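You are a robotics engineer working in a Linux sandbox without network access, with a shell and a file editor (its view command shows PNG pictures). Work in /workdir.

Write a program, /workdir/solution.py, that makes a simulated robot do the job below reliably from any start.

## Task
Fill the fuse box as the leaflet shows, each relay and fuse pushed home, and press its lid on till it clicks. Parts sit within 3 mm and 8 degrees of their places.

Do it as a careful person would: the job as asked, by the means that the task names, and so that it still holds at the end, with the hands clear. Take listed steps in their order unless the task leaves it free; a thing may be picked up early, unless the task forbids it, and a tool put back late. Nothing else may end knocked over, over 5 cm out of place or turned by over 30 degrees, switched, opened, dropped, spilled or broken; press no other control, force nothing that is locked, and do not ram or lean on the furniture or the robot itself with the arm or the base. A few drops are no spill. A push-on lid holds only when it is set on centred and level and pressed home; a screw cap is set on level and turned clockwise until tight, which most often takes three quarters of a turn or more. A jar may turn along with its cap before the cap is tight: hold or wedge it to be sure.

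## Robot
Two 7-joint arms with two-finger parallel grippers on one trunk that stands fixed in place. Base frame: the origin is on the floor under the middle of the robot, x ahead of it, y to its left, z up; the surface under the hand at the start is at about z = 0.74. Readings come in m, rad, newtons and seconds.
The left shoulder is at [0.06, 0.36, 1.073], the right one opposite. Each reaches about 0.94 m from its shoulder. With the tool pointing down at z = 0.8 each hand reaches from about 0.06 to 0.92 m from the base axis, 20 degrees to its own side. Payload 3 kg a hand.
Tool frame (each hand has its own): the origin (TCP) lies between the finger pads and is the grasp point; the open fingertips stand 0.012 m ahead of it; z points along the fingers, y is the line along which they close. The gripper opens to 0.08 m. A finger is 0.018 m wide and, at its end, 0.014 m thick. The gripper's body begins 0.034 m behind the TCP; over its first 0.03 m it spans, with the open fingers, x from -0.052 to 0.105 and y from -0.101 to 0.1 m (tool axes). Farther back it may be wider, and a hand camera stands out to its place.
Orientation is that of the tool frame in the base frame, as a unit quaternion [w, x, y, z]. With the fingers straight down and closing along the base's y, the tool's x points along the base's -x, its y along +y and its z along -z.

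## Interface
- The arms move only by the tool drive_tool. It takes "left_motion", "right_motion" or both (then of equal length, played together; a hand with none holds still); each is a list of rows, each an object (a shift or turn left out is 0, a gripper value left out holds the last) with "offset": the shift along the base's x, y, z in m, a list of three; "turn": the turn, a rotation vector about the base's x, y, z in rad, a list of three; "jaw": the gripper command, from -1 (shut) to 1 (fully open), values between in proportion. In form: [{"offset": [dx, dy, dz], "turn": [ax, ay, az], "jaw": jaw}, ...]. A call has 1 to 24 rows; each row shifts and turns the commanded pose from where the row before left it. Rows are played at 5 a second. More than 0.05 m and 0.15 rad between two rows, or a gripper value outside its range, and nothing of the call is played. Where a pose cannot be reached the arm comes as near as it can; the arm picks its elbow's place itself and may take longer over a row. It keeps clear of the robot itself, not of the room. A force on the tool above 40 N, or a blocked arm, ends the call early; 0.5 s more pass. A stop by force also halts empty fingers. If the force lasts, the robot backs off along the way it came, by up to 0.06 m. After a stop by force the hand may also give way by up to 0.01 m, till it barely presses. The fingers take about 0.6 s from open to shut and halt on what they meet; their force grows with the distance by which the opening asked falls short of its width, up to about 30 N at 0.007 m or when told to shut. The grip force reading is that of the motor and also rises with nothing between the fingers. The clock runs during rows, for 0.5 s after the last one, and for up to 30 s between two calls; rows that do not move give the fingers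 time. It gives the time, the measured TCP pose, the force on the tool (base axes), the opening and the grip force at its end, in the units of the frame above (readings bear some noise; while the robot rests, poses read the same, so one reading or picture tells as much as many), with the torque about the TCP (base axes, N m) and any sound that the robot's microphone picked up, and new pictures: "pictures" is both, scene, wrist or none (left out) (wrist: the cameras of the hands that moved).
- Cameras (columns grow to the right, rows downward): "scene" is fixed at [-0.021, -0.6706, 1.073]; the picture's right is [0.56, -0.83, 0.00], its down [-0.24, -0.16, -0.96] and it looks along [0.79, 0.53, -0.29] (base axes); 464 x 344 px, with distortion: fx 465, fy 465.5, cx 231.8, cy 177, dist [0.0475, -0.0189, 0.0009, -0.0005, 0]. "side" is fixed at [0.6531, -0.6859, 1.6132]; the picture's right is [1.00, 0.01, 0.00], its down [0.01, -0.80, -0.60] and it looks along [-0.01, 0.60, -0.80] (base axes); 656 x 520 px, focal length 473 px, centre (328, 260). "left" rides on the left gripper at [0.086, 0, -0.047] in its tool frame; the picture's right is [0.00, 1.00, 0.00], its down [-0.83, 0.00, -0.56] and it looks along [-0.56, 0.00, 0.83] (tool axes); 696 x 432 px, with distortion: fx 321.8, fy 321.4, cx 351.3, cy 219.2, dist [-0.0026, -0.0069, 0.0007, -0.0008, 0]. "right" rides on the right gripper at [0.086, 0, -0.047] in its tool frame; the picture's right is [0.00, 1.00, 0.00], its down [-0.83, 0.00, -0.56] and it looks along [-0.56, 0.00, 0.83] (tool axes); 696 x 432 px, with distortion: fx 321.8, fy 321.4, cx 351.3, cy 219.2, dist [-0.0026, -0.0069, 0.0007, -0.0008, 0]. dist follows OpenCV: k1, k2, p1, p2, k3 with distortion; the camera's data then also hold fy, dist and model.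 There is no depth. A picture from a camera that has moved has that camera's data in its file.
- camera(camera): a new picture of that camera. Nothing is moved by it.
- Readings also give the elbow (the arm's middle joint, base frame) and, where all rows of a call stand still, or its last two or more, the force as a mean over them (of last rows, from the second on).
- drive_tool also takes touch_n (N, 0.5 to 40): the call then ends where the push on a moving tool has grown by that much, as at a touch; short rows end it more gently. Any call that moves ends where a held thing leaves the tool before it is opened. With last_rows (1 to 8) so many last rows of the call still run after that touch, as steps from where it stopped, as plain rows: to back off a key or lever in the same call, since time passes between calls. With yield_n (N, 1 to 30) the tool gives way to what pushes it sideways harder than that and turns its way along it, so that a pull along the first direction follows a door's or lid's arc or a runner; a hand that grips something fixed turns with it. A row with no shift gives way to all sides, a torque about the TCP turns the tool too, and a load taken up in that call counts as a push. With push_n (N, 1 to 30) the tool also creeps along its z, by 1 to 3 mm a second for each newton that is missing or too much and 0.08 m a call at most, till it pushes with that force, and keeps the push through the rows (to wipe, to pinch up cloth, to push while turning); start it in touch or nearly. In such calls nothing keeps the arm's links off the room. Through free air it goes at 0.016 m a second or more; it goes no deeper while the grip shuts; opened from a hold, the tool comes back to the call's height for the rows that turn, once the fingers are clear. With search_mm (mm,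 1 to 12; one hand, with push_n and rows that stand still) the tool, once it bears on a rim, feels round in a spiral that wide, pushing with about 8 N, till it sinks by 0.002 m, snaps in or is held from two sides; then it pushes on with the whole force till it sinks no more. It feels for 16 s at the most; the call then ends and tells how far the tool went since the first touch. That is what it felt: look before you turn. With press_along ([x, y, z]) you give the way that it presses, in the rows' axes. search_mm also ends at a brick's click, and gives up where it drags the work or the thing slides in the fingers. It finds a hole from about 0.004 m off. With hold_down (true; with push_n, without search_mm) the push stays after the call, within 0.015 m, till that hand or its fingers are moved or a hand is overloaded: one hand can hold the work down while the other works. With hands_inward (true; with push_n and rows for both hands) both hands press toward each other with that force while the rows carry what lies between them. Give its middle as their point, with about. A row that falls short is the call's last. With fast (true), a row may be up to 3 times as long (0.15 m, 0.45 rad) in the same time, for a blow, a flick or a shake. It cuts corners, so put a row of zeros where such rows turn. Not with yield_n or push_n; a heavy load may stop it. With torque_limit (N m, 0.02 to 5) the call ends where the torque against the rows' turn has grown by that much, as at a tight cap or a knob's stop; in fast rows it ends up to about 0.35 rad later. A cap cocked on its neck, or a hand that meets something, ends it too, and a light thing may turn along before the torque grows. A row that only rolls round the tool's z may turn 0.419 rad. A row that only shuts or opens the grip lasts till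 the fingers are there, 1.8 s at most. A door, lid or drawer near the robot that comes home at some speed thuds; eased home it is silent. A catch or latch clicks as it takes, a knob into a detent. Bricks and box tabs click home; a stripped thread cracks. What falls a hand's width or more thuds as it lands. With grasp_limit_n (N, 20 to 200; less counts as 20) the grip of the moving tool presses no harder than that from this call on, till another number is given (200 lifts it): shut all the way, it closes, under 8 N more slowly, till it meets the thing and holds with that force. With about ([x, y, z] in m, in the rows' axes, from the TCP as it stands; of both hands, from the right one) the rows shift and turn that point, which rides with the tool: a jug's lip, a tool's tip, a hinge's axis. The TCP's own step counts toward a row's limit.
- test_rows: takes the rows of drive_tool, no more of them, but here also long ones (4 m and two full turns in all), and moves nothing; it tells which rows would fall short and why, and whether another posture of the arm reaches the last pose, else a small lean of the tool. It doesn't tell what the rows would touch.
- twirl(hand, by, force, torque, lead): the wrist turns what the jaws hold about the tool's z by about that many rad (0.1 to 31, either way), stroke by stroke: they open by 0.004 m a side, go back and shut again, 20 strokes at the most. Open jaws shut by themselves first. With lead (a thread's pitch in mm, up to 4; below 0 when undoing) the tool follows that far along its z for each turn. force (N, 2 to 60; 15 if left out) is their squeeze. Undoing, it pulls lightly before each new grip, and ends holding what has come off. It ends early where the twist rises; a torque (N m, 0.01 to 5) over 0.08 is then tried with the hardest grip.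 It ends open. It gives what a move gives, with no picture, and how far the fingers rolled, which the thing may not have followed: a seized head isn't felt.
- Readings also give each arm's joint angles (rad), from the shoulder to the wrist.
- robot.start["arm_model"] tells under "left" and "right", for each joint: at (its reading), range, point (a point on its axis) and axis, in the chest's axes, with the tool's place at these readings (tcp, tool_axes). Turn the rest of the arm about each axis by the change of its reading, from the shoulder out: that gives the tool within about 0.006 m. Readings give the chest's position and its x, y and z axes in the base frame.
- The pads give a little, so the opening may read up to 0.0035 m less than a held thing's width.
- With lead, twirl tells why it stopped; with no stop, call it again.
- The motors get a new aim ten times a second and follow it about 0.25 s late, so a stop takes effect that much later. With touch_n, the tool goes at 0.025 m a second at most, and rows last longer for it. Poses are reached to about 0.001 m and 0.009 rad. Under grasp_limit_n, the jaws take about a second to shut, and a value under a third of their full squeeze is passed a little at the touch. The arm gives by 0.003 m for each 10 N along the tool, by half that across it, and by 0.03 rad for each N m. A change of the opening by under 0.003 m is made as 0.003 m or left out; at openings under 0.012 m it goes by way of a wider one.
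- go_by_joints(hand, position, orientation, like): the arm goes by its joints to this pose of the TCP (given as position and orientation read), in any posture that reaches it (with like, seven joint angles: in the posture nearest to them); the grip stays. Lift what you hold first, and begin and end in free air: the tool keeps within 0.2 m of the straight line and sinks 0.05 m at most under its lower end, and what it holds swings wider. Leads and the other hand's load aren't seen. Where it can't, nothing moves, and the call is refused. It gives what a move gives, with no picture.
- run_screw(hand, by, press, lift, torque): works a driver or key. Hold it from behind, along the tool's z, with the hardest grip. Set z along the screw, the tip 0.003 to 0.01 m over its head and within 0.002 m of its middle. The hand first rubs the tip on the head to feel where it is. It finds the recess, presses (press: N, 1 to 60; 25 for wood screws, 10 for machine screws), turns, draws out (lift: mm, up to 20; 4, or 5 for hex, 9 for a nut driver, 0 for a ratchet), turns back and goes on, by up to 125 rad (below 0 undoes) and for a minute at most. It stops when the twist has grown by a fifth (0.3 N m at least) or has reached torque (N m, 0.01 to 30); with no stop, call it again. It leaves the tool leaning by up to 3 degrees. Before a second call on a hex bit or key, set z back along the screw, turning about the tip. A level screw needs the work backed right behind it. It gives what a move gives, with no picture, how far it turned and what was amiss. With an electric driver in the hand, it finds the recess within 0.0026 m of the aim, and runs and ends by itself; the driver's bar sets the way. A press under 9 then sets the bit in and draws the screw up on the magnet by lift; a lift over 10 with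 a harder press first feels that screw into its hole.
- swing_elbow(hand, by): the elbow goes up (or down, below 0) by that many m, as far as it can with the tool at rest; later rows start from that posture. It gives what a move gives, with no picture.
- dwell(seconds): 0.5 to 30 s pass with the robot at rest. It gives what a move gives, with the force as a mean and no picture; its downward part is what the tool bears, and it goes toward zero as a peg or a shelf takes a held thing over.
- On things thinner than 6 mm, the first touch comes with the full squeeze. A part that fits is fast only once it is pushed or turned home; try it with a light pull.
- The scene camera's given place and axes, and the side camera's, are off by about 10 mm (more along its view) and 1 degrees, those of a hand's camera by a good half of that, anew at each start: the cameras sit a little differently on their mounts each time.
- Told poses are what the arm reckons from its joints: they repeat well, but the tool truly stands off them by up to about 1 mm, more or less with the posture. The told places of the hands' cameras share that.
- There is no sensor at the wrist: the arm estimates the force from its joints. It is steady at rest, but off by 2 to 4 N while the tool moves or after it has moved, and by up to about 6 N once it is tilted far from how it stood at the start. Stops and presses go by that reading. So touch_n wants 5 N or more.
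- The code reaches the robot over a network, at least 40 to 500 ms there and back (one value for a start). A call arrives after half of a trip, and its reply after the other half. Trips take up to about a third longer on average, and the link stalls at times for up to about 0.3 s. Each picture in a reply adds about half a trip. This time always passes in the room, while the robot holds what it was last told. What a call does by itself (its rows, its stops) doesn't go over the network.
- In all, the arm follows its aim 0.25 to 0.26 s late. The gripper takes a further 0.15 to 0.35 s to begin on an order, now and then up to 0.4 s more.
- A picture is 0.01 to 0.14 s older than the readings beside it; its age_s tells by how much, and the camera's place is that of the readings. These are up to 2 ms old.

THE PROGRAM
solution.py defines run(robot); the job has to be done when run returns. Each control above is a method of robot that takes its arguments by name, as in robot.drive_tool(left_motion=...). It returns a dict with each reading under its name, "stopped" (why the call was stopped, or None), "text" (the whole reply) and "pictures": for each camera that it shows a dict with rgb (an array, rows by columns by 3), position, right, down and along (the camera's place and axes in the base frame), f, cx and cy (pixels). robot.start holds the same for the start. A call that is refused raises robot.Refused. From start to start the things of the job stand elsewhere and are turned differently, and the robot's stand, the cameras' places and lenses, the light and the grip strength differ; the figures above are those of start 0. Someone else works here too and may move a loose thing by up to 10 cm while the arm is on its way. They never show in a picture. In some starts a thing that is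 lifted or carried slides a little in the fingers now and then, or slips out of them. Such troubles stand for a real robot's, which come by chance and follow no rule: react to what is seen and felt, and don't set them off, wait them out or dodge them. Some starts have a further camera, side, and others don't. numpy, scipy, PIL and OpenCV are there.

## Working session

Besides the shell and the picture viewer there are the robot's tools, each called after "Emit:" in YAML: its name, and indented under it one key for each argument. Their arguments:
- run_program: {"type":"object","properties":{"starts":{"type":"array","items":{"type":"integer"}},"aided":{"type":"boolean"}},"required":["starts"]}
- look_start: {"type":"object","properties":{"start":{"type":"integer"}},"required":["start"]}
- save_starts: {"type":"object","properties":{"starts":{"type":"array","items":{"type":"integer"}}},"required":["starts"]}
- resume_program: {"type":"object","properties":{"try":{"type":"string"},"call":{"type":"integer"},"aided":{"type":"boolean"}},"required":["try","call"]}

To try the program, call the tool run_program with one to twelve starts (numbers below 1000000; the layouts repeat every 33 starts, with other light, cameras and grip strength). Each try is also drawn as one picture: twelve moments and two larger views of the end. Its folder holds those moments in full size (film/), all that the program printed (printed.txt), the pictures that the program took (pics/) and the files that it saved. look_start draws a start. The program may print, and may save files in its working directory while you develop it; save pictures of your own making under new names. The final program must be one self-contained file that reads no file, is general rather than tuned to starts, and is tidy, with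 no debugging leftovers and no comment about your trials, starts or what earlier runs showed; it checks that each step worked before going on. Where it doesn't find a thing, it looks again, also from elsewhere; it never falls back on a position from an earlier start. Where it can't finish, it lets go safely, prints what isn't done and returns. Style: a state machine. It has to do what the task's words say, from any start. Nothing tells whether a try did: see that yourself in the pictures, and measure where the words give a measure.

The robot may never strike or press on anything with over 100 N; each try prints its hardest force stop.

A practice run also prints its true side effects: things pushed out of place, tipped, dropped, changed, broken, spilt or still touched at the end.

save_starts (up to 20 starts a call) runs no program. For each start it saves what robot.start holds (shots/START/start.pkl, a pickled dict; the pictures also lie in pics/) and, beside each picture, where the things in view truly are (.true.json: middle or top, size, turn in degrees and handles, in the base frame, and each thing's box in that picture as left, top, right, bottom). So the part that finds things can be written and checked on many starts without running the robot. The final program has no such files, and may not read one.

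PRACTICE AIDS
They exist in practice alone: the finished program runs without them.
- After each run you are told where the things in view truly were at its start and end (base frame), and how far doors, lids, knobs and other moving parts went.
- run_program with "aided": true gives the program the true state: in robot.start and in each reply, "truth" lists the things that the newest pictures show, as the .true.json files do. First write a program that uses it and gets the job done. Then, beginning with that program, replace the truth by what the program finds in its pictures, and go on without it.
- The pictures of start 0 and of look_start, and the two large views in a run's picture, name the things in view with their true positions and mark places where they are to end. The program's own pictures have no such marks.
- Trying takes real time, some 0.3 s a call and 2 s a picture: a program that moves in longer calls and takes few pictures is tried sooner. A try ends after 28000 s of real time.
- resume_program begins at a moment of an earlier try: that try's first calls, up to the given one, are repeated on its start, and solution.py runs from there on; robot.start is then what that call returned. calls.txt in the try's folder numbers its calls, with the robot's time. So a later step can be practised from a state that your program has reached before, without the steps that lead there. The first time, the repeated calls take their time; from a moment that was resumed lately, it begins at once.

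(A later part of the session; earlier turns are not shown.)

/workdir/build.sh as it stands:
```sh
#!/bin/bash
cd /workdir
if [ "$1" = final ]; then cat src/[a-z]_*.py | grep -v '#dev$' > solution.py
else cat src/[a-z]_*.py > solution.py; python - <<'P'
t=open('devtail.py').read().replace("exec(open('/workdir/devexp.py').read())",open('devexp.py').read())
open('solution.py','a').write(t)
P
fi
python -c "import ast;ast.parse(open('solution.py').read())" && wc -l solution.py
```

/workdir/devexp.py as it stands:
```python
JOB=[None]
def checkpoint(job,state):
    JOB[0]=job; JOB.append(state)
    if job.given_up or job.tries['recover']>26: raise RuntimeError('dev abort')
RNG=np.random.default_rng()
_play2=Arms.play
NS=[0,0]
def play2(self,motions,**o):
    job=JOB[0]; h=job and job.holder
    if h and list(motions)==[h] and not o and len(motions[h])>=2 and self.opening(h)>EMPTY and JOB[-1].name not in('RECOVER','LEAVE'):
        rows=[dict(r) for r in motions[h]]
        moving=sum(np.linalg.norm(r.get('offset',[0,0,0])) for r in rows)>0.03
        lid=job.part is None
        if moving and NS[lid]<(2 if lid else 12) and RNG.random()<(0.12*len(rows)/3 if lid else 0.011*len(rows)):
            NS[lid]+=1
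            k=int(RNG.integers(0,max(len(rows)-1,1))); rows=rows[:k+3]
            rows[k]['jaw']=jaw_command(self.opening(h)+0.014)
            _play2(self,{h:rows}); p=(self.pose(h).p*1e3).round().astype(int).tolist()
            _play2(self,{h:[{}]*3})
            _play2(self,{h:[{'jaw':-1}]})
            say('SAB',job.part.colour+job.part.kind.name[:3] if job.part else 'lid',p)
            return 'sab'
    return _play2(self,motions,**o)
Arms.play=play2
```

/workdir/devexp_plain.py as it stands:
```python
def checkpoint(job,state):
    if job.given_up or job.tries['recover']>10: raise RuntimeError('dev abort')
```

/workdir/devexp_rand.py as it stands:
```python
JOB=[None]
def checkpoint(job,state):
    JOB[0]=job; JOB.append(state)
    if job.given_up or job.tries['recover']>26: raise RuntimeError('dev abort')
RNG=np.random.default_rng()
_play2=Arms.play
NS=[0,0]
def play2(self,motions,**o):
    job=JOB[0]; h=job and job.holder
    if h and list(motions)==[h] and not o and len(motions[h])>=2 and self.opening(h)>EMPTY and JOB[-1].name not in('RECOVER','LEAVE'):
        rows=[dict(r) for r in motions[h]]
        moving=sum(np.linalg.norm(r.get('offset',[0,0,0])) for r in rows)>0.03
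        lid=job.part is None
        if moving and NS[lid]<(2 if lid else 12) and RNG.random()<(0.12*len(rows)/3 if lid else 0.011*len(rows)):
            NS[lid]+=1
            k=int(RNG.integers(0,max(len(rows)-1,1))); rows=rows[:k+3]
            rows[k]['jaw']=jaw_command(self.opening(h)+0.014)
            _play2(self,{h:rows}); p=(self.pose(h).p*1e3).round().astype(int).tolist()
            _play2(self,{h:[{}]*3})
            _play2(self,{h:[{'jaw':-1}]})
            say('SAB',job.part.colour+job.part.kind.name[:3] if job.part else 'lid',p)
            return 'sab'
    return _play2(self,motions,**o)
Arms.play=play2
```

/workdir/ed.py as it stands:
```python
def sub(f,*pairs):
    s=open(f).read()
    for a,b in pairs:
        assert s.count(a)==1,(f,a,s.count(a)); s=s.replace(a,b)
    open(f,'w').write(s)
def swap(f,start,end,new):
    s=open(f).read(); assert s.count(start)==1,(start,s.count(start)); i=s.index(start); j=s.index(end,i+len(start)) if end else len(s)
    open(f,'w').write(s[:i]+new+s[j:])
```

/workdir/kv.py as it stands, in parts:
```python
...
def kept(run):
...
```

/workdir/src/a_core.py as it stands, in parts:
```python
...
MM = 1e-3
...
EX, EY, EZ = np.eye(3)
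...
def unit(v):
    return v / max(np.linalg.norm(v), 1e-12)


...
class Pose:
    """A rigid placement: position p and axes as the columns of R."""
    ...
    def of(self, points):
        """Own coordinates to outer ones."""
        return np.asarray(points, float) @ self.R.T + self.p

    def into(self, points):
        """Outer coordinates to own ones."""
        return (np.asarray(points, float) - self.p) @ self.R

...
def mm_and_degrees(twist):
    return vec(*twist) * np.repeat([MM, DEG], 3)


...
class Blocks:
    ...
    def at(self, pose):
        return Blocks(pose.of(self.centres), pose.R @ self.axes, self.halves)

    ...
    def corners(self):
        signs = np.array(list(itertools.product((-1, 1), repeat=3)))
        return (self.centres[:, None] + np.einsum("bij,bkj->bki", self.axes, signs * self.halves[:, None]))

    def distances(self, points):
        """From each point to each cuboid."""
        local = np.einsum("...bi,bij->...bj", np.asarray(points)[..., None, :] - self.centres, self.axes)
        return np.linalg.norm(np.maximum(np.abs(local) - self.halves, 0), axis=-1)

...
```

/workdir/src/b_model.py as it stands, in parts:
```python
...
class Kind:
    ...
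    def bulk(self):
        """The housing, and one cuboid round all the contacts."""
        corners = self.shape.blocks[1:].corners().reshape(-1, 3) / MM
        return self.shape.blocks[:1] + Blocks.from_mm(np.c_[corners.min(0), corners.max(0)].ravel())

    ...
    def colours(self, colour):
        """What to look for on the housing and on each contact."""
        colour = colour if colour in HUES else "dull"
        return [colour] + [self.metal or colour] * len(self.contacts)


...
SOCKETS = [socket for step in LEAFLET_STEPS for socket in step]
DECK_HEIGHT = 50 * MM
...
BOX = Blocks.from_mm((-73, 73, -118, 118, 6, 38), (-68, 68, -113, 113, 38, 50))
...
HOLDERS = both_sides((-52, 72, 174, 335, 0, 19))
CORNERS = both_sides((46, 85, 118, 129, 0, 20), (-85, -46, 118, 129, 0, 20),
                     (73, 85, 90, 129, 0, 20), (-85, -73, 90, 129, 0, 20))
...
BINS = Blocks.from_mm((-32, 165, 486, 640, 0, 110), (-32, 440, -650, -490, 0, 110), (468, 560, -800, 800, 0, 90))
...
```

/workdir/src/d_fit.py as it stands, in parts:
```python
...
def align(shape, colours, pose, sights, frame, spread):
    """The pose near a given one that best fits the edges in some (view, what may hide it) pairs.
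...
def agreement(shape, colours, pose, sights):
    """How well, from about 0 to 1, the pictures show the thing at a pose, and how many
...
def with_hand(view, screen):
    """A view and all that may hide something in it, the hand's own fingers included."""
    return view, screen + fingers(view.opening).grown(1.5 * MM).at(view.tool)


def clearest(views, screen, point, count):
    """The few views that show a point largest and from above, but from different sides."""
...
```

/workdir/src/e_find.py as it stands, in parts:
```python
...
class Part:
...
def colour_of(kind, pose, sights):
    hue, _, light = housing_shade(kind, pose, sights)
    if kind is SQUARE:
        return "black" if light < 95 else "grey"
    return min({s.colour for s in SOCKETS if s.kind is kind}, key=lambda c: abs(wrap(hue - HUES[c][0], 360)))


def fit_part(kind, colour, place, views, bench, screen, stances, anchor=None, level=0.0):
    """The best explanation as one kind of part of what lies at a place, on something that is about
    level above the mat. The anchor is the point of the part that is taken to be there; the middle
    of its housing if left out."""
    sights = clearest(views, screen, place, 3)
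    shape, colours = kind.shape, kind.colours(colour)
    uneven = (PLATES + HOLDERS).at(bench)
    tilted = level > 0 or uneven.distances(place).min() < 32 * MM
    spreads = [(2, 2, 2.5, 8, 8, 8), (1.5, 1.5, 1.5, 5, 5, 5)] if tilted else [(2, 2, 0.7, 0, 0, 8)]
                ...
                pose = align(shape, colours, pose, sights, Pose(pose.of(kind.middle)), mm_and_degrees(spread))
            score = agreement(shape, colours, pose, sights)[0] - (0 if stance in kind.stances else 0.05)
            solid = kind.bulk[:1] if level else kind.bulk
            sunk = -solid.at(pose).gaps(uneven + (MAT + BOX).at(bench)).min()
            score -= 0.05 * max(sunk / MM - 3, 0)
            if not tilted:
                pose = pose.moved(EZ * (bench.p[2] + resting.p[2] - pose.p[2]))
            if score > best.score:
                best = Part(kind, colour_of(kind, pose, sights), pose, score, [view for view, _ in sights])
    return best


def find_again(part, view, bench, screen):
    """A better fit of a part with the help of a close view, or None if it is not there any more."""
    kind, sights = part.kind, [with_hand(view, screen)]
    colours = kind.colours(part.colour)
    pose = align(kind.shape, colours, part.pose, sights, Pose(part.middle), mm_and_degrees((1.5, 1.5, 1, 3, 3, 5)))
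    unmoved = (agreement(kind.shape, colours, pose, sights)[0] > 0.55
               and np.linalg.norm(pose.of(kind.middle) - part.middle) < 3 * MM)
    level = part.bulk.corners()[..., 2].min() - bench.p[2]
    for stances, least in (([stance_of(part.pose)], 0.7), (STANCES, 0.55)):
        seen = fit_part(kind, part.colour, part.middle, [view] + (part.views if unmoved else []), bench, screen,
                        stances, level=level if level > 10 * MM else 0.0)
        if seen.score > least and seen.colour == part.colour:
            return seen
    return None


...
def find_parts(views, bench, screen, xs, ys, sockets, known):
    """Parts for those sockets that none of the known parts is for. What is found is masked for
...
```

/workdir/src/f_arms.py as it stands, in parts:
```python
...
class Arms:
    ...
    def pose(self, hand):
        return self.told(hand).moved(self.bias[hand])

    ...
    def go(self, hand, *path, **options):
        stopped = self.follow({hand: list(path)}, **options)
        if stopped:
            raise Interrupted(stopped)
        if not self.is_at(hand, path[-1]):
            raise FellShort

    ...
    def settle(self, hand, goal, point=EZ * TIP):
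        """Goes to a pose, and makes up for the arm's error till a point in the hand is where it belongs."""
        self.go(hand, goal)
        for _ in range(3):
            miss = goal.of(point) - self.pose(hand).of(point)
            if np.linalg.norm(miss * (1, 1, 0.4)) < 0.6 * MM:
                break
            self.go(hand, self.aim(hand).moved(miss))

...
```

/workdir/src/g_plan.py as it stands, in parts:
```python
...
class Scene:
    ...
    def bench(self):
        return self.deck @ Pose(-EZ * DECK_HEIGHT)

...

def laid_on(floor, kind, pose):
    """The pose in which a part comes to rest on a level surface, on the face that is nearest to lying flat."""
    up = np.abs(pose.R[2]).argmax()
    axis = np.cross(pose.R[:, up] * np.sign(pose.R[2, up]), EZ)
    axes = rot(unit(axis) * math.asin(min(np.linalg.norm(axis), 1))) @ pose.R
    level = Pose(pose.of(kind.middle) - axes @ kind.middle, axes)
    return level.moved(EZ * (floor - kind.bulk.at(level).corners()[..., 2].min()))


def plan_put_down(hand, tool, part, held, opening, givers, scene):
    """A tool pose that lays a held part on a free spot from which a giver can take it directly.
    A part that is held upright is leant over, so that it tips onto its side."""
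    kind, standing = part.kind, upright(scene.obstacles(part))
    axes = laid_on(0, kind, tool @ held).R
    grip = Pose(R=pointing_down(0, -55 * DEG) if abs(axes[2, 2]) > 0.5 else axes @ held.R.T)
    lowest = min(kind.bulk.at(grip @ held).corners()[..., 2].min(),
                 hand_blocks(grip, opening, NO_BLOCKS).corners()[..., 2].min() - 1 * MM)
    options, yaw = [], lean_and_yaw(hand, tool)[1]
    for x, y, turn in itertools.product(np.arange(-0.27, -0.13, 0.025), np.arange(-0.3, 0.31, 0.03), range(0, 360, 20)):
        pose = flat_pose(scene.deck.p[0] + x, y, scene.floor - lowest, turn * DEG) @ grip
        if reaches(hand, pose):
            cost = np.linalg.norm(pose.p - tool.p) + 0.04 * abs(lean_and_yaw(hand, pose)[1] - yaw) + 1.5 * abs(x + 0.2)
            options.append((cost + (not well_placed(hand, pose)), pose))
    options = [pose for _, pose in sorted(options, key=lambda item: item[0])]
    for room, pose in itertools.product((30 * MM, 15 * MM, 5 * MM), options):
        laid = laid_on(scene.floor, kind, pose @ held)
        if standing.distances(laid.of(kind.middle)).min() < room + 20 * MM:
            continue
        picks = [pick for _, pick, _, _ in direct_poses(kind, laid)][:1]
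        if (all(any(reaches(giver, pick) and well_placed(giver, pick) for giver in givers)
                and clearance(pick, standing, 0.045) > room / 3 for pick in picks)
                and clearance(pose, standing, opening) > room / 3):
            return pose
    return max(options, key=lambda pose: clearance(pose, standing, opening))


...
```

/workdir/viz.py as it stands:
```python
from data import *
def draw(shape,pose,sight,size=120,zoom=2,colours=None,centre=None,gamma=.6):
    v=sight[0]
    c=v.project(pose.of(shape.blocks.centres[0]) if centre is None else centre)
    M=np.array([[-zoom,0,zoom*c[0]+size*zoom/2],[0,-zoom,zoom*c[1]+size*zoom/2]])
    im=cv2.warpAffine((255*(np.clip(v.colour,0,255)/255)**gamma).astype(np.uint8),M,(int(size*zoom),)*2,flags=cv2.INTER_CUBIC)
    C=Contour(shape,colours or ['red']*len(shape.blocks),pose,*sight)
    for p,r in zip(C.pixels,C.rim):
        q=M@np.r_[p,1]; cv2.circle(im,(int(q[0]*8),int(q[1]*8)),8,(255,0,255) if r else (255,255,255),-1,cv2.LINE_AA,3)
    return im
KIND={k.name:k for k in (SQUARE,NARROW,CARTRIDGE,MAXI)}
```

```bash
cd /workdir && for r in 022_start44 022_start50 022_start56; do echo "=== $r"; grep -n -A1 "passed its limit" runs/$r/log.txt | cut -c1-150; done; grep -n -B14 -A16 "INT INSERT 520" runs/022_start56/log.txt | cut -c1-170; cat kv.py | head -30; cat t25.py | head -30
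```

```text
=== 022_start44
1600:      #1216 r 1 t2124 [535.5 -171.2 811.4] F [1.100 0.200 1.400] w0.0 q [-0.1, 0.4, 0.4, 2.3, -0.4, 0.4, 0.3] stopped in row 1 (right hand): the 
1601-      #1217 r 1 t2125 [535.5 -171.0 814.7] F [0.800 0.500 0.800] w0.0 q [-0.1, 0.4, 0.4, 2.3, -0.4, 0.4, 0.3]  
--
1718:      #1309 r 24 t2288 [624.7 -251.1 766.2] F [1.300 -0.600 1.200] w9.9 q [0.4, 0.6, -0.2, 2.1, 0.6, 0.5, 1.3] stopped in row 20 (right hand): th
1719-DRAG max True [180.0 0.0] [35.0 -0.0] 21
=== 022_start50
1040:      #843 r 5 t1706 [685.0 88.3 816.4] F [-0.600 -0.500 1.5] w22.2 q [0.9, 1.1, -0.4, 1.1, 0.4, 1.0, -1.1] stopped in row 5 (right hand): the fo
1041-IN blue narrow relay (socket at 0, 37 mm) right True [-0.492 0.458 15.8] [-0.092 0.458 0.483] [-0.600 -0.500 1.5] 3.2
=== 022_start56
668:      #520 r 1 t1028 [582.3 86.7 827.8] F [0.700 0.900 0.100] w22.0 q [0.6, 0.7, 0.1, 1.6, -0.1, 0.8, -0.8] stopped in row 1 (right hand): the for
669-INT INSERT 520 the force on the t
655-take [0.091 0.124 0.516] False
656-      #511 r 1 t1003 [461.5 27.2 865.2] F [-4.1 1.5 0.900] w22.0 q [2.7, -0.8, -2.0, 2.4, 0.6, -0.0, -1.8]  
657-      #512 l 1 t1004 [461.3 50.0 851.2] F [-1.5 3.2 -1.8] w34.2 q [-0.8, 0.9, 1.1, 2.5, -0.5, -0.0, -1.0]  
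658-      #513 r 1 t1005 [460.0 -4.0 893.7] F [-1.6 2.3 -0.400] w22.0 q [2.5, -0.7, -1.8, 2.5, 0.7, 0.1, -1.8]  
659-      #514 l 3 t1007 [460.7 169.6 900.9] F [-1.000 1.400 0.100] w34.2 q [-1.4, 1.0, 1.4, 2.7, -0.6, 0.3, -1.1]  
660-== INSERT 1006.7 blue narrow relay (socket at 0, 37 mm)
661-      #515 l 12 t1010 [371.3 599.8 980.7] F [-3.1 -1.000 0.800] w34.2 q [-2.7, 0.8, 2.0, 2.6, -0.8, 1.1, -0.4]  
662-unwind left [-0.45, -0.342, -0.218, 2.686, -0.098, 0.796, -0.93] [0.254 0.442 0.275] None
663-WOUND 515
664-      #516 r 14 t1020 [369.0 -598.0 975.9] F [0.300 0.300 -0.600] w22.0 q [-0.2, -0.4, -0.4, 2.7, -0.2, 0.8, -0.8]  
665-      #517 r 14 t1024 [413.4 -29.0 846.0] F [0.400 0.500 -0.600] w22.0 q [0.6, 0.2, 0.2, 2.4, -0.1, 0.5, -0.7]  
666-held 0.81 [0.097 -0.183 0.529] [0.000 -0.103 -0.000] 0.022
667-      #519 r 5 t1027 [583.4 87.5 865.8] F [0.0 -1.100 -0.400] w22.0 q [0.6, 0.7, 0.1, 1.6, -0.1, 0.8, -0.8]  
668-      #520 r 1 t1028 [582.3 86.7 827.8] F [0.700 0.900 0.100] w22.0 q [0.6, 0.7, 0.1, 1.6, -0.1, 0.8, -0.8] stopped in row 1 (right hand): the force on the tool passe
669:INT INSERT 520 the force on the t
670-== RECOVER 1028.3 blue narrow relay (socket at 0, 37 mm)
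671-      #521 r 1 t1030 [582.0 87.4 830.7] F [0.500 -0.400 -1.000] w22.0 q [0.6, 0.7, 0.1, 1.6, -0.1, 0.8, -0.8]  
672-      #522 r 1 t1031 [582.1 87.5 834.0] F [-0.300 -0.100 -1.7] w22.0 q [0.6, 0.7, 0.1, 1.6, -0.1, 0.8, -0.8]  
673-      #523 r 1 t1032 [582.2 87.3 836.8] F [0.700 0.300 -1.200] w22.0 q [0.6, 0.7, 0.1, 1.6, -0.1, 0.8, -0.8]  
674-      #524 r 1 t1033 [582.1 87.4 839.6] F [0.200 -0.800 -1.7] w22.0 q [0.6, 0.7, 0.1, 1.6, -0.1, 0.8, -0.8]  
675-      #525 r 1 t1034 [582.2 87.2 842.7] F [0.200 0.200 -0.800] w22.0 q [0.6, 0.7, 0.1, 1.6, -0.1, 0.8, -0.8]  
676-      #526 r 1 t1035 [582.2 87.4 871.9] F [0.700 0.500 -1.100] w22.0 q [0.6, 0.7, 0.1, 1.6, -0.1, 0.9, -0.8]  
677-== PUT_DOWN 1035.1 blue narrow relay (socket at 0, 37 mm)
678-      #527 r 8 t1038 [389.8 90.0 825.8] F [2.4 -0.100 -3.2] w22.0 q [1.1, 0.9, 0.0, 1.5, -0.5, 1.7, -0.4]  
679-      #528 r 1 t1039 [390.0 90.3 779.5] F [2.9 -1.400 -3.0] w22.0 q [1.1, 1.0, 0.0, 1.4, -0.5, 1.6, -0.4]  
680-      #529 r 5 t1041 [389.8 90.9 764.5] F [2.0 -0.300 -1.200] w22.0 q [1.1, 1.0, 0.0, 1.4, -0.5, 1.6, -0.4]  
681-put [0.390 0.090 0.765] [-0.251 0.906 -0.081] None
682-      #530 r 1 t1042 [389.8 90.9 764.6] F [2.0 -0.300 -1.000] w31.9 q [1.1, 1.0, 0.0, 1.4, -0.5, 1.6, -0.4]  
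683-      #531 r 2 t1043 [390.1 90.6 824.6] F [1.9 0.700 -2.6] w31.9 q [1.1, 0.9, 0.0, 1.5, -0.5, 1.7, -0.4]  
684-== SEARCH 1043.0 blue narrow relay (socket at 0, 37 mm)
685-      #532 r 16 t1047 [368.0 -600.0 979.7] F [0.500 0.700 -0.500] w31.9 q [0.1, -0.5, -0.8, 2.7, -0.5, 0.9, -0.7]  
from viz import *
def kept(run):
    out=[]
    with open(f'runs/{run}/kept.pkl','rb') as f:
        while True:
            try: d=pickle.load(f)
            except EOFError: break
            v=View.__new__(View); v.__dict__.update(d['view'])
            for k in('tool','pose','told'): setattr(v,k,Pose(*getattr(v,k)))
            d['view']=v; d['pose']=d['pose'] and Pose(*d['pose']); d['deck']=Pose(*d['deck']); d['kind']=KIND.get(d['kind']); out.append(d)
    return out
def show_held(d,size=200,zoom=1.3,pose=None):
    v=d['view']; k=d['kind']; P=v.tool@(pose or d['pose'])
    im=draw(k.shape,P,(v,fingers(v.opening+1.5*MM).at(v.tool)),size,zoom,k.colours(d['colour']),centre=P.p+P.R[:,2]*.005)
    cv2.putText(im,'%d %s'%(d['call'],d['tag']),(3,12),0,.4,(255,255,0)); return im
if __name__=='__main__':
    K=[d for d in kept(sys.argv[1]) if d['tag'] in sys.argv[2].split(',')]
    K=K[slice(*[int(a) if a else None for a in sys.argv[3].split(':')])]
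    save('a',grid([show_held(d) for d in K],int(sys.argv[4]) if len(sys.argv)>4 else 5))
# re-run the finder on the kept search views of a run
from kv import *
import glob
from multiprocessing import Pool
def groups(run):
    K=[d for d in kept(run) if d['tag']=='search']; G={}
    for d in K: G.setdefault(d['call'],[]).append(d)
    return G
if __name__=='__main__':
    run=sys.argv[1]; kind={k.name[:3]:k for k in KINDS}[sys.argv[2]]; colour=sys.argv[3]; x,y=float(sys.argv[4]),float(sys.argv[5])
    for call,g in groups(run).items():
        if call<int(sys.argv[6]): continue
        bench=g[0]['deck']@Pose(-EZ*DECK_HEIGHT); b=bench.into(vec(x,y,0))
        S=[s for s in SOCKETS if s.kind is kind and s.colour==colour][:1]
        P=find_parts([d['view'] for d in g],bench,(BOX+HOLDERS+CORNERS+BINS).at(bench),(b[0]-.1,b[0]+.1),(b[1]-.1,b[1]+.1),S,[])
        print(call,len(g),[(p.colour,round(float(p.score),2),(p.middle/MM).round()) for p in P])
```

```bash
cd /workdir && export OMP_NUM_THREADS=1 OPENBLAS_NUM_THREADS=1 && head -20 viz.py && cat > t33.py <<'E'
# parts found on the deck: tilted fit against the flat one
from t25 import *
import re
ims=[]
for run in sorted(glob.glob('runs/0[12]*_start*')):
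    run=run[5:]
    if int(run[:3])<19 or not os.path.exists(f'runs/{run}/kept.pkl'): continue
    K=kept(run)
    for i,d in enumerate(K):
        if d['tag']!='near' or d['pose'] is None: continue
        k=d['kind']; deck=d['deck']; bench=deck@Pose(-EZ*DECK_HEIGHT); P=d['pose']
        low=k.bulk.at(P).corners()[...,2].min()-deck.p[2]
        if P.of(k.middle)[2]<deck.p[2]: continue
        S=[e['view'] for e in K[:i] if e['tag']=='search'][-3:]
        screen=(BOX+HOLDERS+CORNERS+BINS).at(bench)
        sights=clearest([d['view']]+S,screen,P.of(k.middle),3); col=k.colours(d['colour'])
        a=agreement(k.shape,col,P,sights)[0]
        F=laid_on(deck.p[2],k,P)
        for sp in((4,4,0,0,0,5),(1.5,1.5,0,0,0,3)): F=align(k.shape,col,F,sights,Pose(F.of(k.middle)),mm_and_degrees(sp))
        b=agreement(k.shape,col,F,sights)[0]
        print(run,d['call'],d['colour'],k.name[:3],'low %.1f tilt %.0f  %.2f flat %.2f'%(low/MM,np.degrees(np.arccos(np.abs(P.R[2]).max())),a,b),((F.of(k.middle)-P.of(k.middle))/MM).round(1))
E
python t33.py
```

```text
from data import *
def draw(shape,pose,sight,size=120,zoom=2,colours=None,centre=None,gamma=.6):
    v=sight[0]
    c=v.project(pose.of(shape.blocks.centres[0]) if centre is None else centre)
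    M=np.array([[-zoom,0,zoom*c[0]+size*zoom/2],[0,-zoom,zoom*c[1]+size*zoom/2]])
    im=cv2.warpAffine((255*(np.clip(v.colour,0,255)/255)**gamma).astype(np.uint8),M,(int(size*zoom),)*2,flags=cv2.INTER_CUBIC)
    C=Contour(shape,colours or ['red']*len(shape.blocks),pose,*sight)
    for p,r in zip(C.pixels,C.rim):
        q=M@np.r_[p,1]; cv2.circle(im,(int(q[0]*8),int(q[1]*8)),8,(255,0,255) if r else (255,255,255),-1,cv2.LINE_AA,3)
    return im
KIND={k.name:k for k in (SQUARE,NARROW,CARTRIDGE,MAXI)}
019_start13 131 grey squ low 1.0 tilt 1  0.57 flat 0.56 [-0.3 -0.2 -1.3]
019_start13 392 blue nar low -2.0 tilt 9  0.84 flat 0.76 [-0.7 -0.5 -0.3]
019_start13 631 green car low 1.1 tilt 2  0.07 flat 0.16 [-10.4   0.5  -1.3]
019_start13 637 green car low 1.1 tilt 2  0.07 flat 0.16 [-10.4   0.7  -1.3]
019_start13 647 green car low 1.1 tilt 4  0.89 flat 0.82 [ 0.5  0.4 -1.6]
019_start13 1170 green max low -12.6 tilt 3  0.76 flat 0.58 [-0.3  0.5 12.5]
019_start13 1173 green max low -13.9 tilt 5  0.74 flat 0.54 [ 0.1 -0.2 12.9]
019_start19 215 grey squ low -0.1 tilt 2  0.60 flat 0.60 [ 0.1  0.2 -0.4]
019_start19 341 blue nar low 2.2 tilt 4  0.70 flat 0.77 [-1.9  2.7 -3.5]
019_start19 343 blue nar low 0.7 tilt 6  0.65 flat 0.74 [-1.1  1.7 -2.4]
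019_start19 581 green car low 0.8 tilt 2  0.91 flat 0.89 [ 0.7  0.1 -1.1]
019_start20 461 grey squ low -1.2 tilt 2  0.55 flat 0.55 [0.1 0.6 0.5]
019_start3 222 grey squ low -0.0 tilt 2  0.61 flat 0.61 [-0.3  0.1 -0.5]
019_start3 294 blue nar low 0.0 tilt 6  0.77 flat 0.67 [-1.3 -0.6 -1.4]
019_start3 480 pink car low 7.0 tilt 6  0.73 flat 0.76 [-4.4 -5.3 -8. ]
019_start3 769 red max low -0.6 tilt 3  0.94 flat 0.91 [ 0.4  1.1 -0.4]
019_start30 166 black squ low -2.3 tilt 5  0.66 flat 0.63 [-0.5  0.4  1.1]
019_start30 324 brown nar low 0.4 tilt 2  0.80 flat 0.79 [ 0.3  0.1 -0.8]
019_start30 344 brown nar low 0.1 tilt 2  0.81 flat 0.81 [ 0.1 -0.  -0.6]
019_start30 363 brown nar low 0.0 tilt 3  0.79 flat 0.78 [ 0.2  0.1 -0.6]
019_start30 382 brown nar low -0.6 tilt 1  0.78 flat 0.78 [-0.5 -0.1  0.5]
019_start30 527 pink car low 1.1 tilt 6  0.90 flat 0.84 [ 0.3  0.7 -2.2]
019_start30 806 red max low -1.2 tilt 6  0.92 flat 0.87 [-0.4  0.  -0.8]
020_start14 136 black squ low 9.3 tilt 15  0.25 flat 0.37 [  2.9  -2.4 -12.7]
020_start14 245 black squ low -3.2 tilt 9  0.20 flat 0.24 [-4.3 -2.7  0.6]
020_start14 265 black squ low 9.0 tilt 10  0.47 flat 0.25 [ -2.    1.  -12.2]
020_start22 169 grey squ low 6.4 tilt 17  0.39 flat 0.56 [ -1.6   2.7 -10.4]
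020_start22 172 grey squ low 3.2 tilt 3  0.35 flat 0.53 [ 2.9  0.1 -4. ]
020_start22 242 black squ low -2.0 tilt 4  0.56 flat 0.54 [-0.2  0.2  1.1]
020_start22 394 blue nar low 0.3 tilt 7  0.86 flat 0.78 [-0.2 -0.  -1. ]
020_start22 731 pink car low 0.5 tilt 9  0.82 flat 0.78 [-1.3  0.8 -1.9]
020_start22 733 pink car low 2.7 tilt 9  0.73 flat 0.79 [-1.9  2.4 -3.8]
020_start22 747 pink car low 0.1 tilt 9  0.78 flat 0.76 [ 1.2  0.  -1.7]
020_start22 767 pink car low 1.4 tilt 6  0.80 flat 0.74 [-1.8  0.6 -2.1]
020_start22 771 pink car low 1.4 tilt 9  0.82 flat 0.76 [-1.6  1.2 -2.8]
020_start22 789 pink car low -0.8 tilt 9  0.79 flat 0.78 [ 0.3  0.5 -0.8]
020_start22 806 pink car low 2.4 tilt 12  0.70 flat 0.69 [ 2.7 -1.8 -4.5]
020_start22 809 pink car low 8.1 tilt 4  0.80 flat 0.80 [ 4.8  4.9 -8.9]
020_start22 829 pink car low 0.2 tilt 20  0.87 flat 0.79 [ 0.5  0.2 -3.3]
020_start22 846 pink car low -0.4 tilt 11  0.85 flat 0.78 [ 1.5 -0.9 -1.1]
020_start22 1143 blue max low -11.8 tilt 4  0.90 flat 0.56 [-0.2 -0.6 11.5]
020_start27 86 black squ low -1.8 tilt 5  0.58 flat 0.55 [-0.8  0.2  0.5]
020_start27 669 pink car low 5.0 tilt 5  0.62 flat 0.83 [-5.3 -0.5 -5.3]
020_start27 996 green max low 6.4 tilt 19  0.67 flat 0.50 [  3.2   2.9 -12. ]
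020_start6 432 grey squ low -0.1 tilt 1  0.59 flat 0.59 [ 0.1  0.  -0.3]
020_start6 683 blue nar low 0.8 tilt 8  0.86 flat 0.81 [-1.   0.7 -1.2]
020_start6 934 yellow car low -1.2 tilt 11  0.91 flat 0.89 [-1.1 -0.6 -0. ]
020_start6 1260 green max low -0.8 tilt 1  0.92 flat 0.92 [ 0.2 -0.1  0.4]
020_start7 404 black squ low -14.0 tilt 2  0.31 flat 0.38 [ 2.6  1.7 13.5]
021_start40 197 grey squ low -0.8 tilt 4  0.34 flat 0.39 [1.2 1.5 0.1]
021_start40 630 blue nar low 0.8 tilt 11  0.79 flat 0.67 [-0.8  0.9 -1.9]
021_start40 1135 green max low -0.2 tilt 6  0.83 flat 0.77 [ 0.6 -0.8 -0.8]
021_start47 164 black squ low -3.3 tilt 4  0.42 flat 0.42 [-0.5 -0.9  2.5]
021_start47 184 black squ low 4.0 tilt 10  0.38 flat 0.54 [-1.5 -3.5 -6.5]
021_start47 421 grey squ low -3.6 tilt 18  0.42 flat 0.49 [-4.1 -0.6  1.9]
021_start47 428 grey squ low -3.6 tilt 18  0.40 flat 0.40 [-4.2 -0.2  1.9]
021_start47 472 grey squ low -3.3 tilt 10  0.49 flat 0.42 [ 1.2 -0.1  2. ]
021_start47 561 blue nar low 3.9 tilt 7  0.67 flat 0.75 [-4.9 -2.1 -5.9]
021_start47 743 green car low -0.9 tilt 11  0.92 flat 0.85 [ 0.5 -0.7 -0.9]
021_start47 746 green car low -1.6 tilt 11  0.89 flat 0.88 [ 0.3 -0.7  0.4]
021_start53 113 grey squ low -1.2 tilt 2  0.54 flat 0.54 [-0.4  0.3  0.4]
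021_start53 457 brown nar low -0.9 tilt 3  0.80 flat 0.81 [-0.  -0.2  0.2]
021_start53 927 yellow max low 1.3 tilt 36  0.98 flat 0.60 [ 2.4 -1.2 -9.2]
021_start53 941 yellow max low 0.0 tilt 2  0.94 flat 0.94 [ 0.3  0.  -0.4]
021_start53 958 yellow max low -2.3 tilt 5  0.88 flat 0.88 [-0.5 -0.3  0.9]
021_start61 222 black squ low -2.0 tilt 4  0.48 flat 0.47 [-0.3 -0.7  0.7]
021_start61 424 blue nar low -1.9 tilt 13  0.82 flat 0.74 [ 0.1  0.1 -1. ]
021_start61 599 yellow car low -1.5 tilt 20  0.86 flat 0.78 [-0.6  0.8 -1.4]
021_start61 613 yellow car low -0.3 tilt 6  0.75 flat 0.74 [ 0.6 -0.1 -0.6]
022_start44 1187 blue max low 5.1 tilt 1  0.71 flat 0.84 [ 5.3  3.2 -5.4]
022_start44 1209 blue max low 5.0 tilt 1  0.58 flat 0.87 [-3.7 -2.3 -5.3]
022_start44 1229 blue max low 6.1 tilt 2  0.65 flat 0.86 [ 5.6  2.6 -6.5]
022_start44 1248 blue max low 5.4 tilt 1  0.67 flat 0.86 [ 5.8  2.6 -5.7]
022_start44 1268 blue max low -1.6 tilt 4  0.90 flat 0.89 [-0.3 -0.   0.3]
```

```bash
cd /workdir && export OMP_NUM_THREADS=1 OPENBLAS_NUM_THREADS=1 && python - <<'P'
from ed import *
s=open('src/g_plan.py').read()
i=s.index("def laid_on("); j=s.index("def plan_put_down(")
laid=s[i:j]; open('src/g_plan.py','w').write(s[:i]+s[j:])
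sub('src/e_find.py',
("def fit_part(kind, colour, place,", laid+'''def flat_if_on_deck(kind, colours, pose, sights, bench):
    """A part close above the deck is taken to lie flat on it, unless the pictures speak against that."""
    flat = laid_on(bench.p[2] + DECK_HEIGHT, kind, pose)
    middle = pose.of(kind.middle)
    if np.linalg.norm(flat.of(kind.middle) - middle) > 11 * MM or BOX.at(bench).distances(middle).min() > 35 * MM:
        return pose
    for spread in ((4, 4, 0, 0, 0, 5), (1.5, 1.5, 0, 0, 0, 3)):
        flat = align(kind.shape, colours, flat, sights, Pose(flat.of(kind.middle)), mm_and_degrees(spread))
    loss = agreement(kind.shape, colours, pose, sights)[0] - agreement(kind.shape, colours, flat, sights)[0]
    return flat if loss < 0.125 else pose


def fit_part(kind, colour, place,'''),
('''                best = Part(kind, colour_of(kind, pose, sights), pose, score, [view for view, _ in sights])
    return best
''','''                best = Part(kind, colour_of(kind, pose, sights), pose, score, [view for view, _ in sights])
    if level and best.score > 0.3:
        best.pose = flat_if_on_deck(kind, colours, best.pose, sights, bench)
    return best
'''))
sub('src/f_arms.py',
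('''        self.go(hand, goal)
        for _ in range(3):''','''        self.go(hand, goal, step=0.012)
        for _ in range(3):'''))
P
cp devexp_rand.py devexp.py; ./build.sh; head -12 data.py; cat > t34.py <<'E'
from t25 import *
for run,call in (('022_start44',1187),('022_start44',1209),('022_start44',1229),('020_start22',809),('020_start22',733),('021_start53',927),('021_start47',561),('020_start27',669),('020_start27',996)):
    K=kept(run); i=[n for n,d in enumerate(K) if d['tag']=='near' and d['call']==call][0]; d=K[i]
    k=d['kind']; deck=d['deck']; bench=deck@Pose(-EZ*DECK_HEIGHT); screen=(BOX+HOLDERS+CORNERS+BINS).at(bench)
    S=[e for e in K[:i] if e['tag']=='search'][-3:]; b=bench.into(d['pose'].p)
    P=find_parts([e['view'] for e in S],bench,screen,(b[0]-.06,b[0]+.06),(b[1]-.06,b[1]+.06),[s for s in SOCKETS if s.kind is k and s.colour==d['colour']][:1],[])
    if not P: print(run,call,'none'); continue
    p=P[0]; q=find_again(p,d['view'],bench,screen)
    print(run,call,(p.middle/MM).round(1),p.pose.R[2].round(2),'%.2f'%p.score,q and ((q.middle/MM).round(1),q.pose.R[2].round(2),round(q.score,2),len(q.views)))
E
python t34.py
```

```text
2259 solution.py
from cal_all import *
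CAL=pickle.load(open('/workdir/cal.pkl','rb'))
def scene(i):
    c={h:[Pose(*x) for x in CAL[i][h]] for h in HANDS}
    mid=(c['left'][2].p+c['right'][2].p)/2
    deck=flat_pose(*mid,(c['left'][2].yaw+c['right'][2].yaw)/2)
    V=views(RUN[i])
    for v in V:
        tm,m,d=c[v.hand]; v.tool=(v.told@tm.inv()).moved(mid-d.p); v.pose=v.tool@m
    return deck,V
TOP=np.array([[0,-1,0],[-1,0,0],[0,0,-1.]])
def rectv(v,F,ur,vr,res,g=.01,gamma=.7):
022_start44 1187 [ 542.  -177.3  795.1] [ 1.  0. -0.] 0.93 (array([ 536.2, -180.4,  800.5]), array([ 1.  ,  0.  , -0.02]), np.float64(0.97), 1)
022_start44 1209 [ 542.  -169.4  795.1] [ 1.  0. -0.] 0.92 (array([ 541.8, -170.5,  795.1]), array([1., 0., 0.]), np.float64(0.87), 3)
022_start44 1229 [ 543.6 -173.   795.1] [ 1. -0. -0.] 0.90 (array([ 543.5, -172.9,  795.1]), array([ 1.,  0., -0.]), np.float64(0.88), 3)
020_start22 809 [693.1 -15.8 796.6] [ 1.  0. -0.] 0.77 (array([689.4, -22. , 796.6]), array([1., 0., 0.]), np.float64(0.82), 3)
020_start22 733 [686.4  53.6 801.6] [0.1  0.13 0.99] 0.86 (array([686.4,  53.9, 801. ]), array([-0.26, -0.01,  0.97]), np.float64(0.83), 3)
021_start53 927 [564.2 114.1 804.1] [ 0.82  0.57 -0.02] 0.99 (array([564.1, 114.3, 804.5]), array([ 0.81,  0.58, -0.03]), np.float64(0.98), 3)
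021_start47 561 [542.7  90.3 797.1] [ 0.  1. -0.] 0.83 (array([547.4,  91.7, 803. ]), array([0.1 , 0.99, 0.08]), np.float64(0.93), 1)
020_start27 669 [585.6 -95.3 802. ] [-0.05  0.09  0.99] 0.88 (array([ 595.6, -100.3,  807.9]), array([-0.,  0.,  1.]), np.float64(0.86), 1)
020_start27 996 [541.3 -81.9 801.9] [ 0.07 -0.02  1.  ] 0.82 (array([541.4, -82.4, 801.8]), array([-0.04,  0.01,  1.  ]), np.float64(0.82), 3)
```

```bash
cd /workdir && export OMP_NUM_THREADS=1 OPENBLAS_NUM_THREADS=1 && python - <<'P'
s=open('t34.py').read()
s=s.replace("    p=P[0]; q=","""    p=P[0]; col=k.colours(p.colour); si=[with_hand(d['view'],screen)]; A=align(k.shape,col,p.pose,si,Pose(p.middle),mm_and_degrees((1.5,1.5,1,3,3,5))); sh=A.of(k.middle)-p.middle
    print('   ',(sh/MM).round(1),'perp %.1f'%(np.linalg.norm(np.cross(sh,unit(p.middle-d['view'].pose.p)))/MM),'%.2f %.2f'%(agreement(k.shape,col,p.pose,si)[0],agreement(k.shape,col,A,si)[0]))
    q=""")
open('t34.py','w').write(s)
P
python t34.py | cut -c1-150
```

```text
    [-1.7 -2.   1.6] perp 1.2 0.78 0.90
022_start44 1187 [ 542.  -177.3  795.1] [ 1.  0. -0.] 0.93 (array([ 536.2, -180.4,  800.5]), array([ 1.  ,  0.  , -0.02]), np.float64(0.97), 1)
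    [0.6 0.6 1.7] perp 0.6 0.75 0.87
022_start44 1209 [ 542.  -169.4  795.1] [ 1.  0. -0.] 0.92 (array([ 541.8, -170.5,  795.1]), array([1., 0., 0.]), np.float64(0.87), 3)
    [-1.4 -0.6  1.4] perp 0.2 0.81 0.89
022_start44 1229 [ 543.6 -173.   795.1] [ 1. -0. -0.] 0.90 (array([ 543.5, -172.9,  795.1]), array([ 1.,  0., -0.]), np.float64(0.88), 3)
    [1.2 0.7 1.3] perp 1.8 0.66 0.88
020_start22 809 [693.1 -15.8 796.6] [ 1.  0. -0.] 0.77 (array([689.4, -22. , 796.6]), array([1., 0., 0.]), np.float64(0.82), 3)
    [ 0.6 -0.8 -0.3] perp 0.9 0.72 0.86
020_start22 733 [686.4  53.6 801.6] [0.1  0.13 0.99] 0.86 (array([686.4,  53.9, 801. ]), array([-0.26, -0.01,  0.97]), np.float64(0.83), 3)
    [-1.5  0.6  2.4] perp 0.2 1.01 1.02
021_start53 927 [564.2 114.1 804.1] [ 0.82  0.57 -0.02] 0.99 (array([564.1, 114.3, 804.5]), array([ 0.81,  0.58, -0.03]), np.float64(0.98), 3)
    [2.7 0.  3.2] perp 1.5 0.64 0.92
021_start47 561 [542.7  90.3 797.1] [ 0.  1. -0.] 0.83 (array([547.4,  91.7, 803. ]), array([0.1 , 0.99, 0.08]), np.float64(0.93), 1)
    [ 3.1 -1.4  0.6] perp 1.6 0.70 0.92
020_start27 669 [585.6 -95.3 802. ] [-0.05  0.09  0.99] 0.88 (array([ 595.6, -100.3,  807.9]), array([-0.,  0.,  1.]), np.float64(0.86), 1)
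    [ 1.4 -0.8  0.9] perp 0.8 0.77 0.92
020_start27 996 [541.3 -81.9 801.9] [ 0.07 -0.02  1.  ] 0.82 (array([541.4, -82.4, 801.8]), array([-0.04,  0.01,  1.  ]), np.float64(0.82), 3)
```

```bash
cd /workdir && export OMP_NUM_THREADS=1 OPENBLAS_NUM_THREADS=1 && python - <<'P'
from ed import *
sub('src/e_find.py',
('''    unmoved = (agreement(kind.shape, colours, pose, sights)[0] > 0.55
               and np.linalg.norm(pose.of(kind.middle) - part.middle) < 3 * MM)
''','''    across_sight = np.cross(pose.of(kind.middle) - part.middle, unit(part.middle - view.pose.p))
    unmoved = agreement(kind.shape, colours, pose, sights)[0] > 0.55 and np.linalg.norm(across_sight) < 2.5 * MM
'''))
P
./build.sh; python t34.py | grep start | cut -c1-150; cp devexp_plain.py devexp.py; ./build.sh
```

```text
2259 solution.py
022_start44 1187 [ 542.  -177.3  795.1] [ 1.  0. -0.] 0.93 (array([ 541.5, -177.3,  795.1]), array([ 1., -0.,  0.]), np.float64(0.89), 3)
022_start44 1209 [ 542.  -169.4  795.1] [ 1.  0. -0.] 0.92 (array([ 541.8, -170.5,  795.1]), array([1., 0., 0.]), np.float64(0.87), 3)
022_start44 1229 [ 543.6 -173.   795.1] [ 1. -0. -0.] 0.90 (array([ 543.5, -172.9,  795.1]), array([ 1.,  0., -0.]), np.float64(0.88), 3)
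020_start22 809 [693.1 -15.8 796.6] [ 1.  0. -0.] 0.77 (array([689.4, -22. , 796.6]), array([1., 0., 0.]), np.float64(0.82), 3)
020_start22 733 [686.4  53.6 801.6] [0.1  0.13 0.99] 0.86 (array([686.4,  53.9, 801. ]), array([-0.26, -0.01,  0.97]), np.float64(0.83), 3)
021_start53 927 [564.2 114.1 804.1] [ 0.82  0.57 -0.02] 0.99 (array([564.1, 114.3, 804.5]), array([ 0.81,  0.58, -0.03]), np.float64(0.98), 3)
021_start47 561 [542.7  90.3 797.1] [ 0.  1. -0.] 0.83 (array([542.4,  89.6, 797.1]), array([ 0.,  1., -0.]), np.float64(0.84), 3)
020_start27 669 [585.6 -95.3 802. ] [-0.05  0.09  0.99] 0.88 (array([585.9, -95.5, 800.8]), array([-0.08, -0.03,  1.  ]), np.float64(0.82), 3)
020_start27 996 [541.3 -81.9 801.9] [ 0.07 -0.02  1.  ] 0.82 (array([541.4, -82.4, 801.8]), array([-0.04,  0.01,  1.  ]), np.float64(0.82), 3)
2237 solution.py
```

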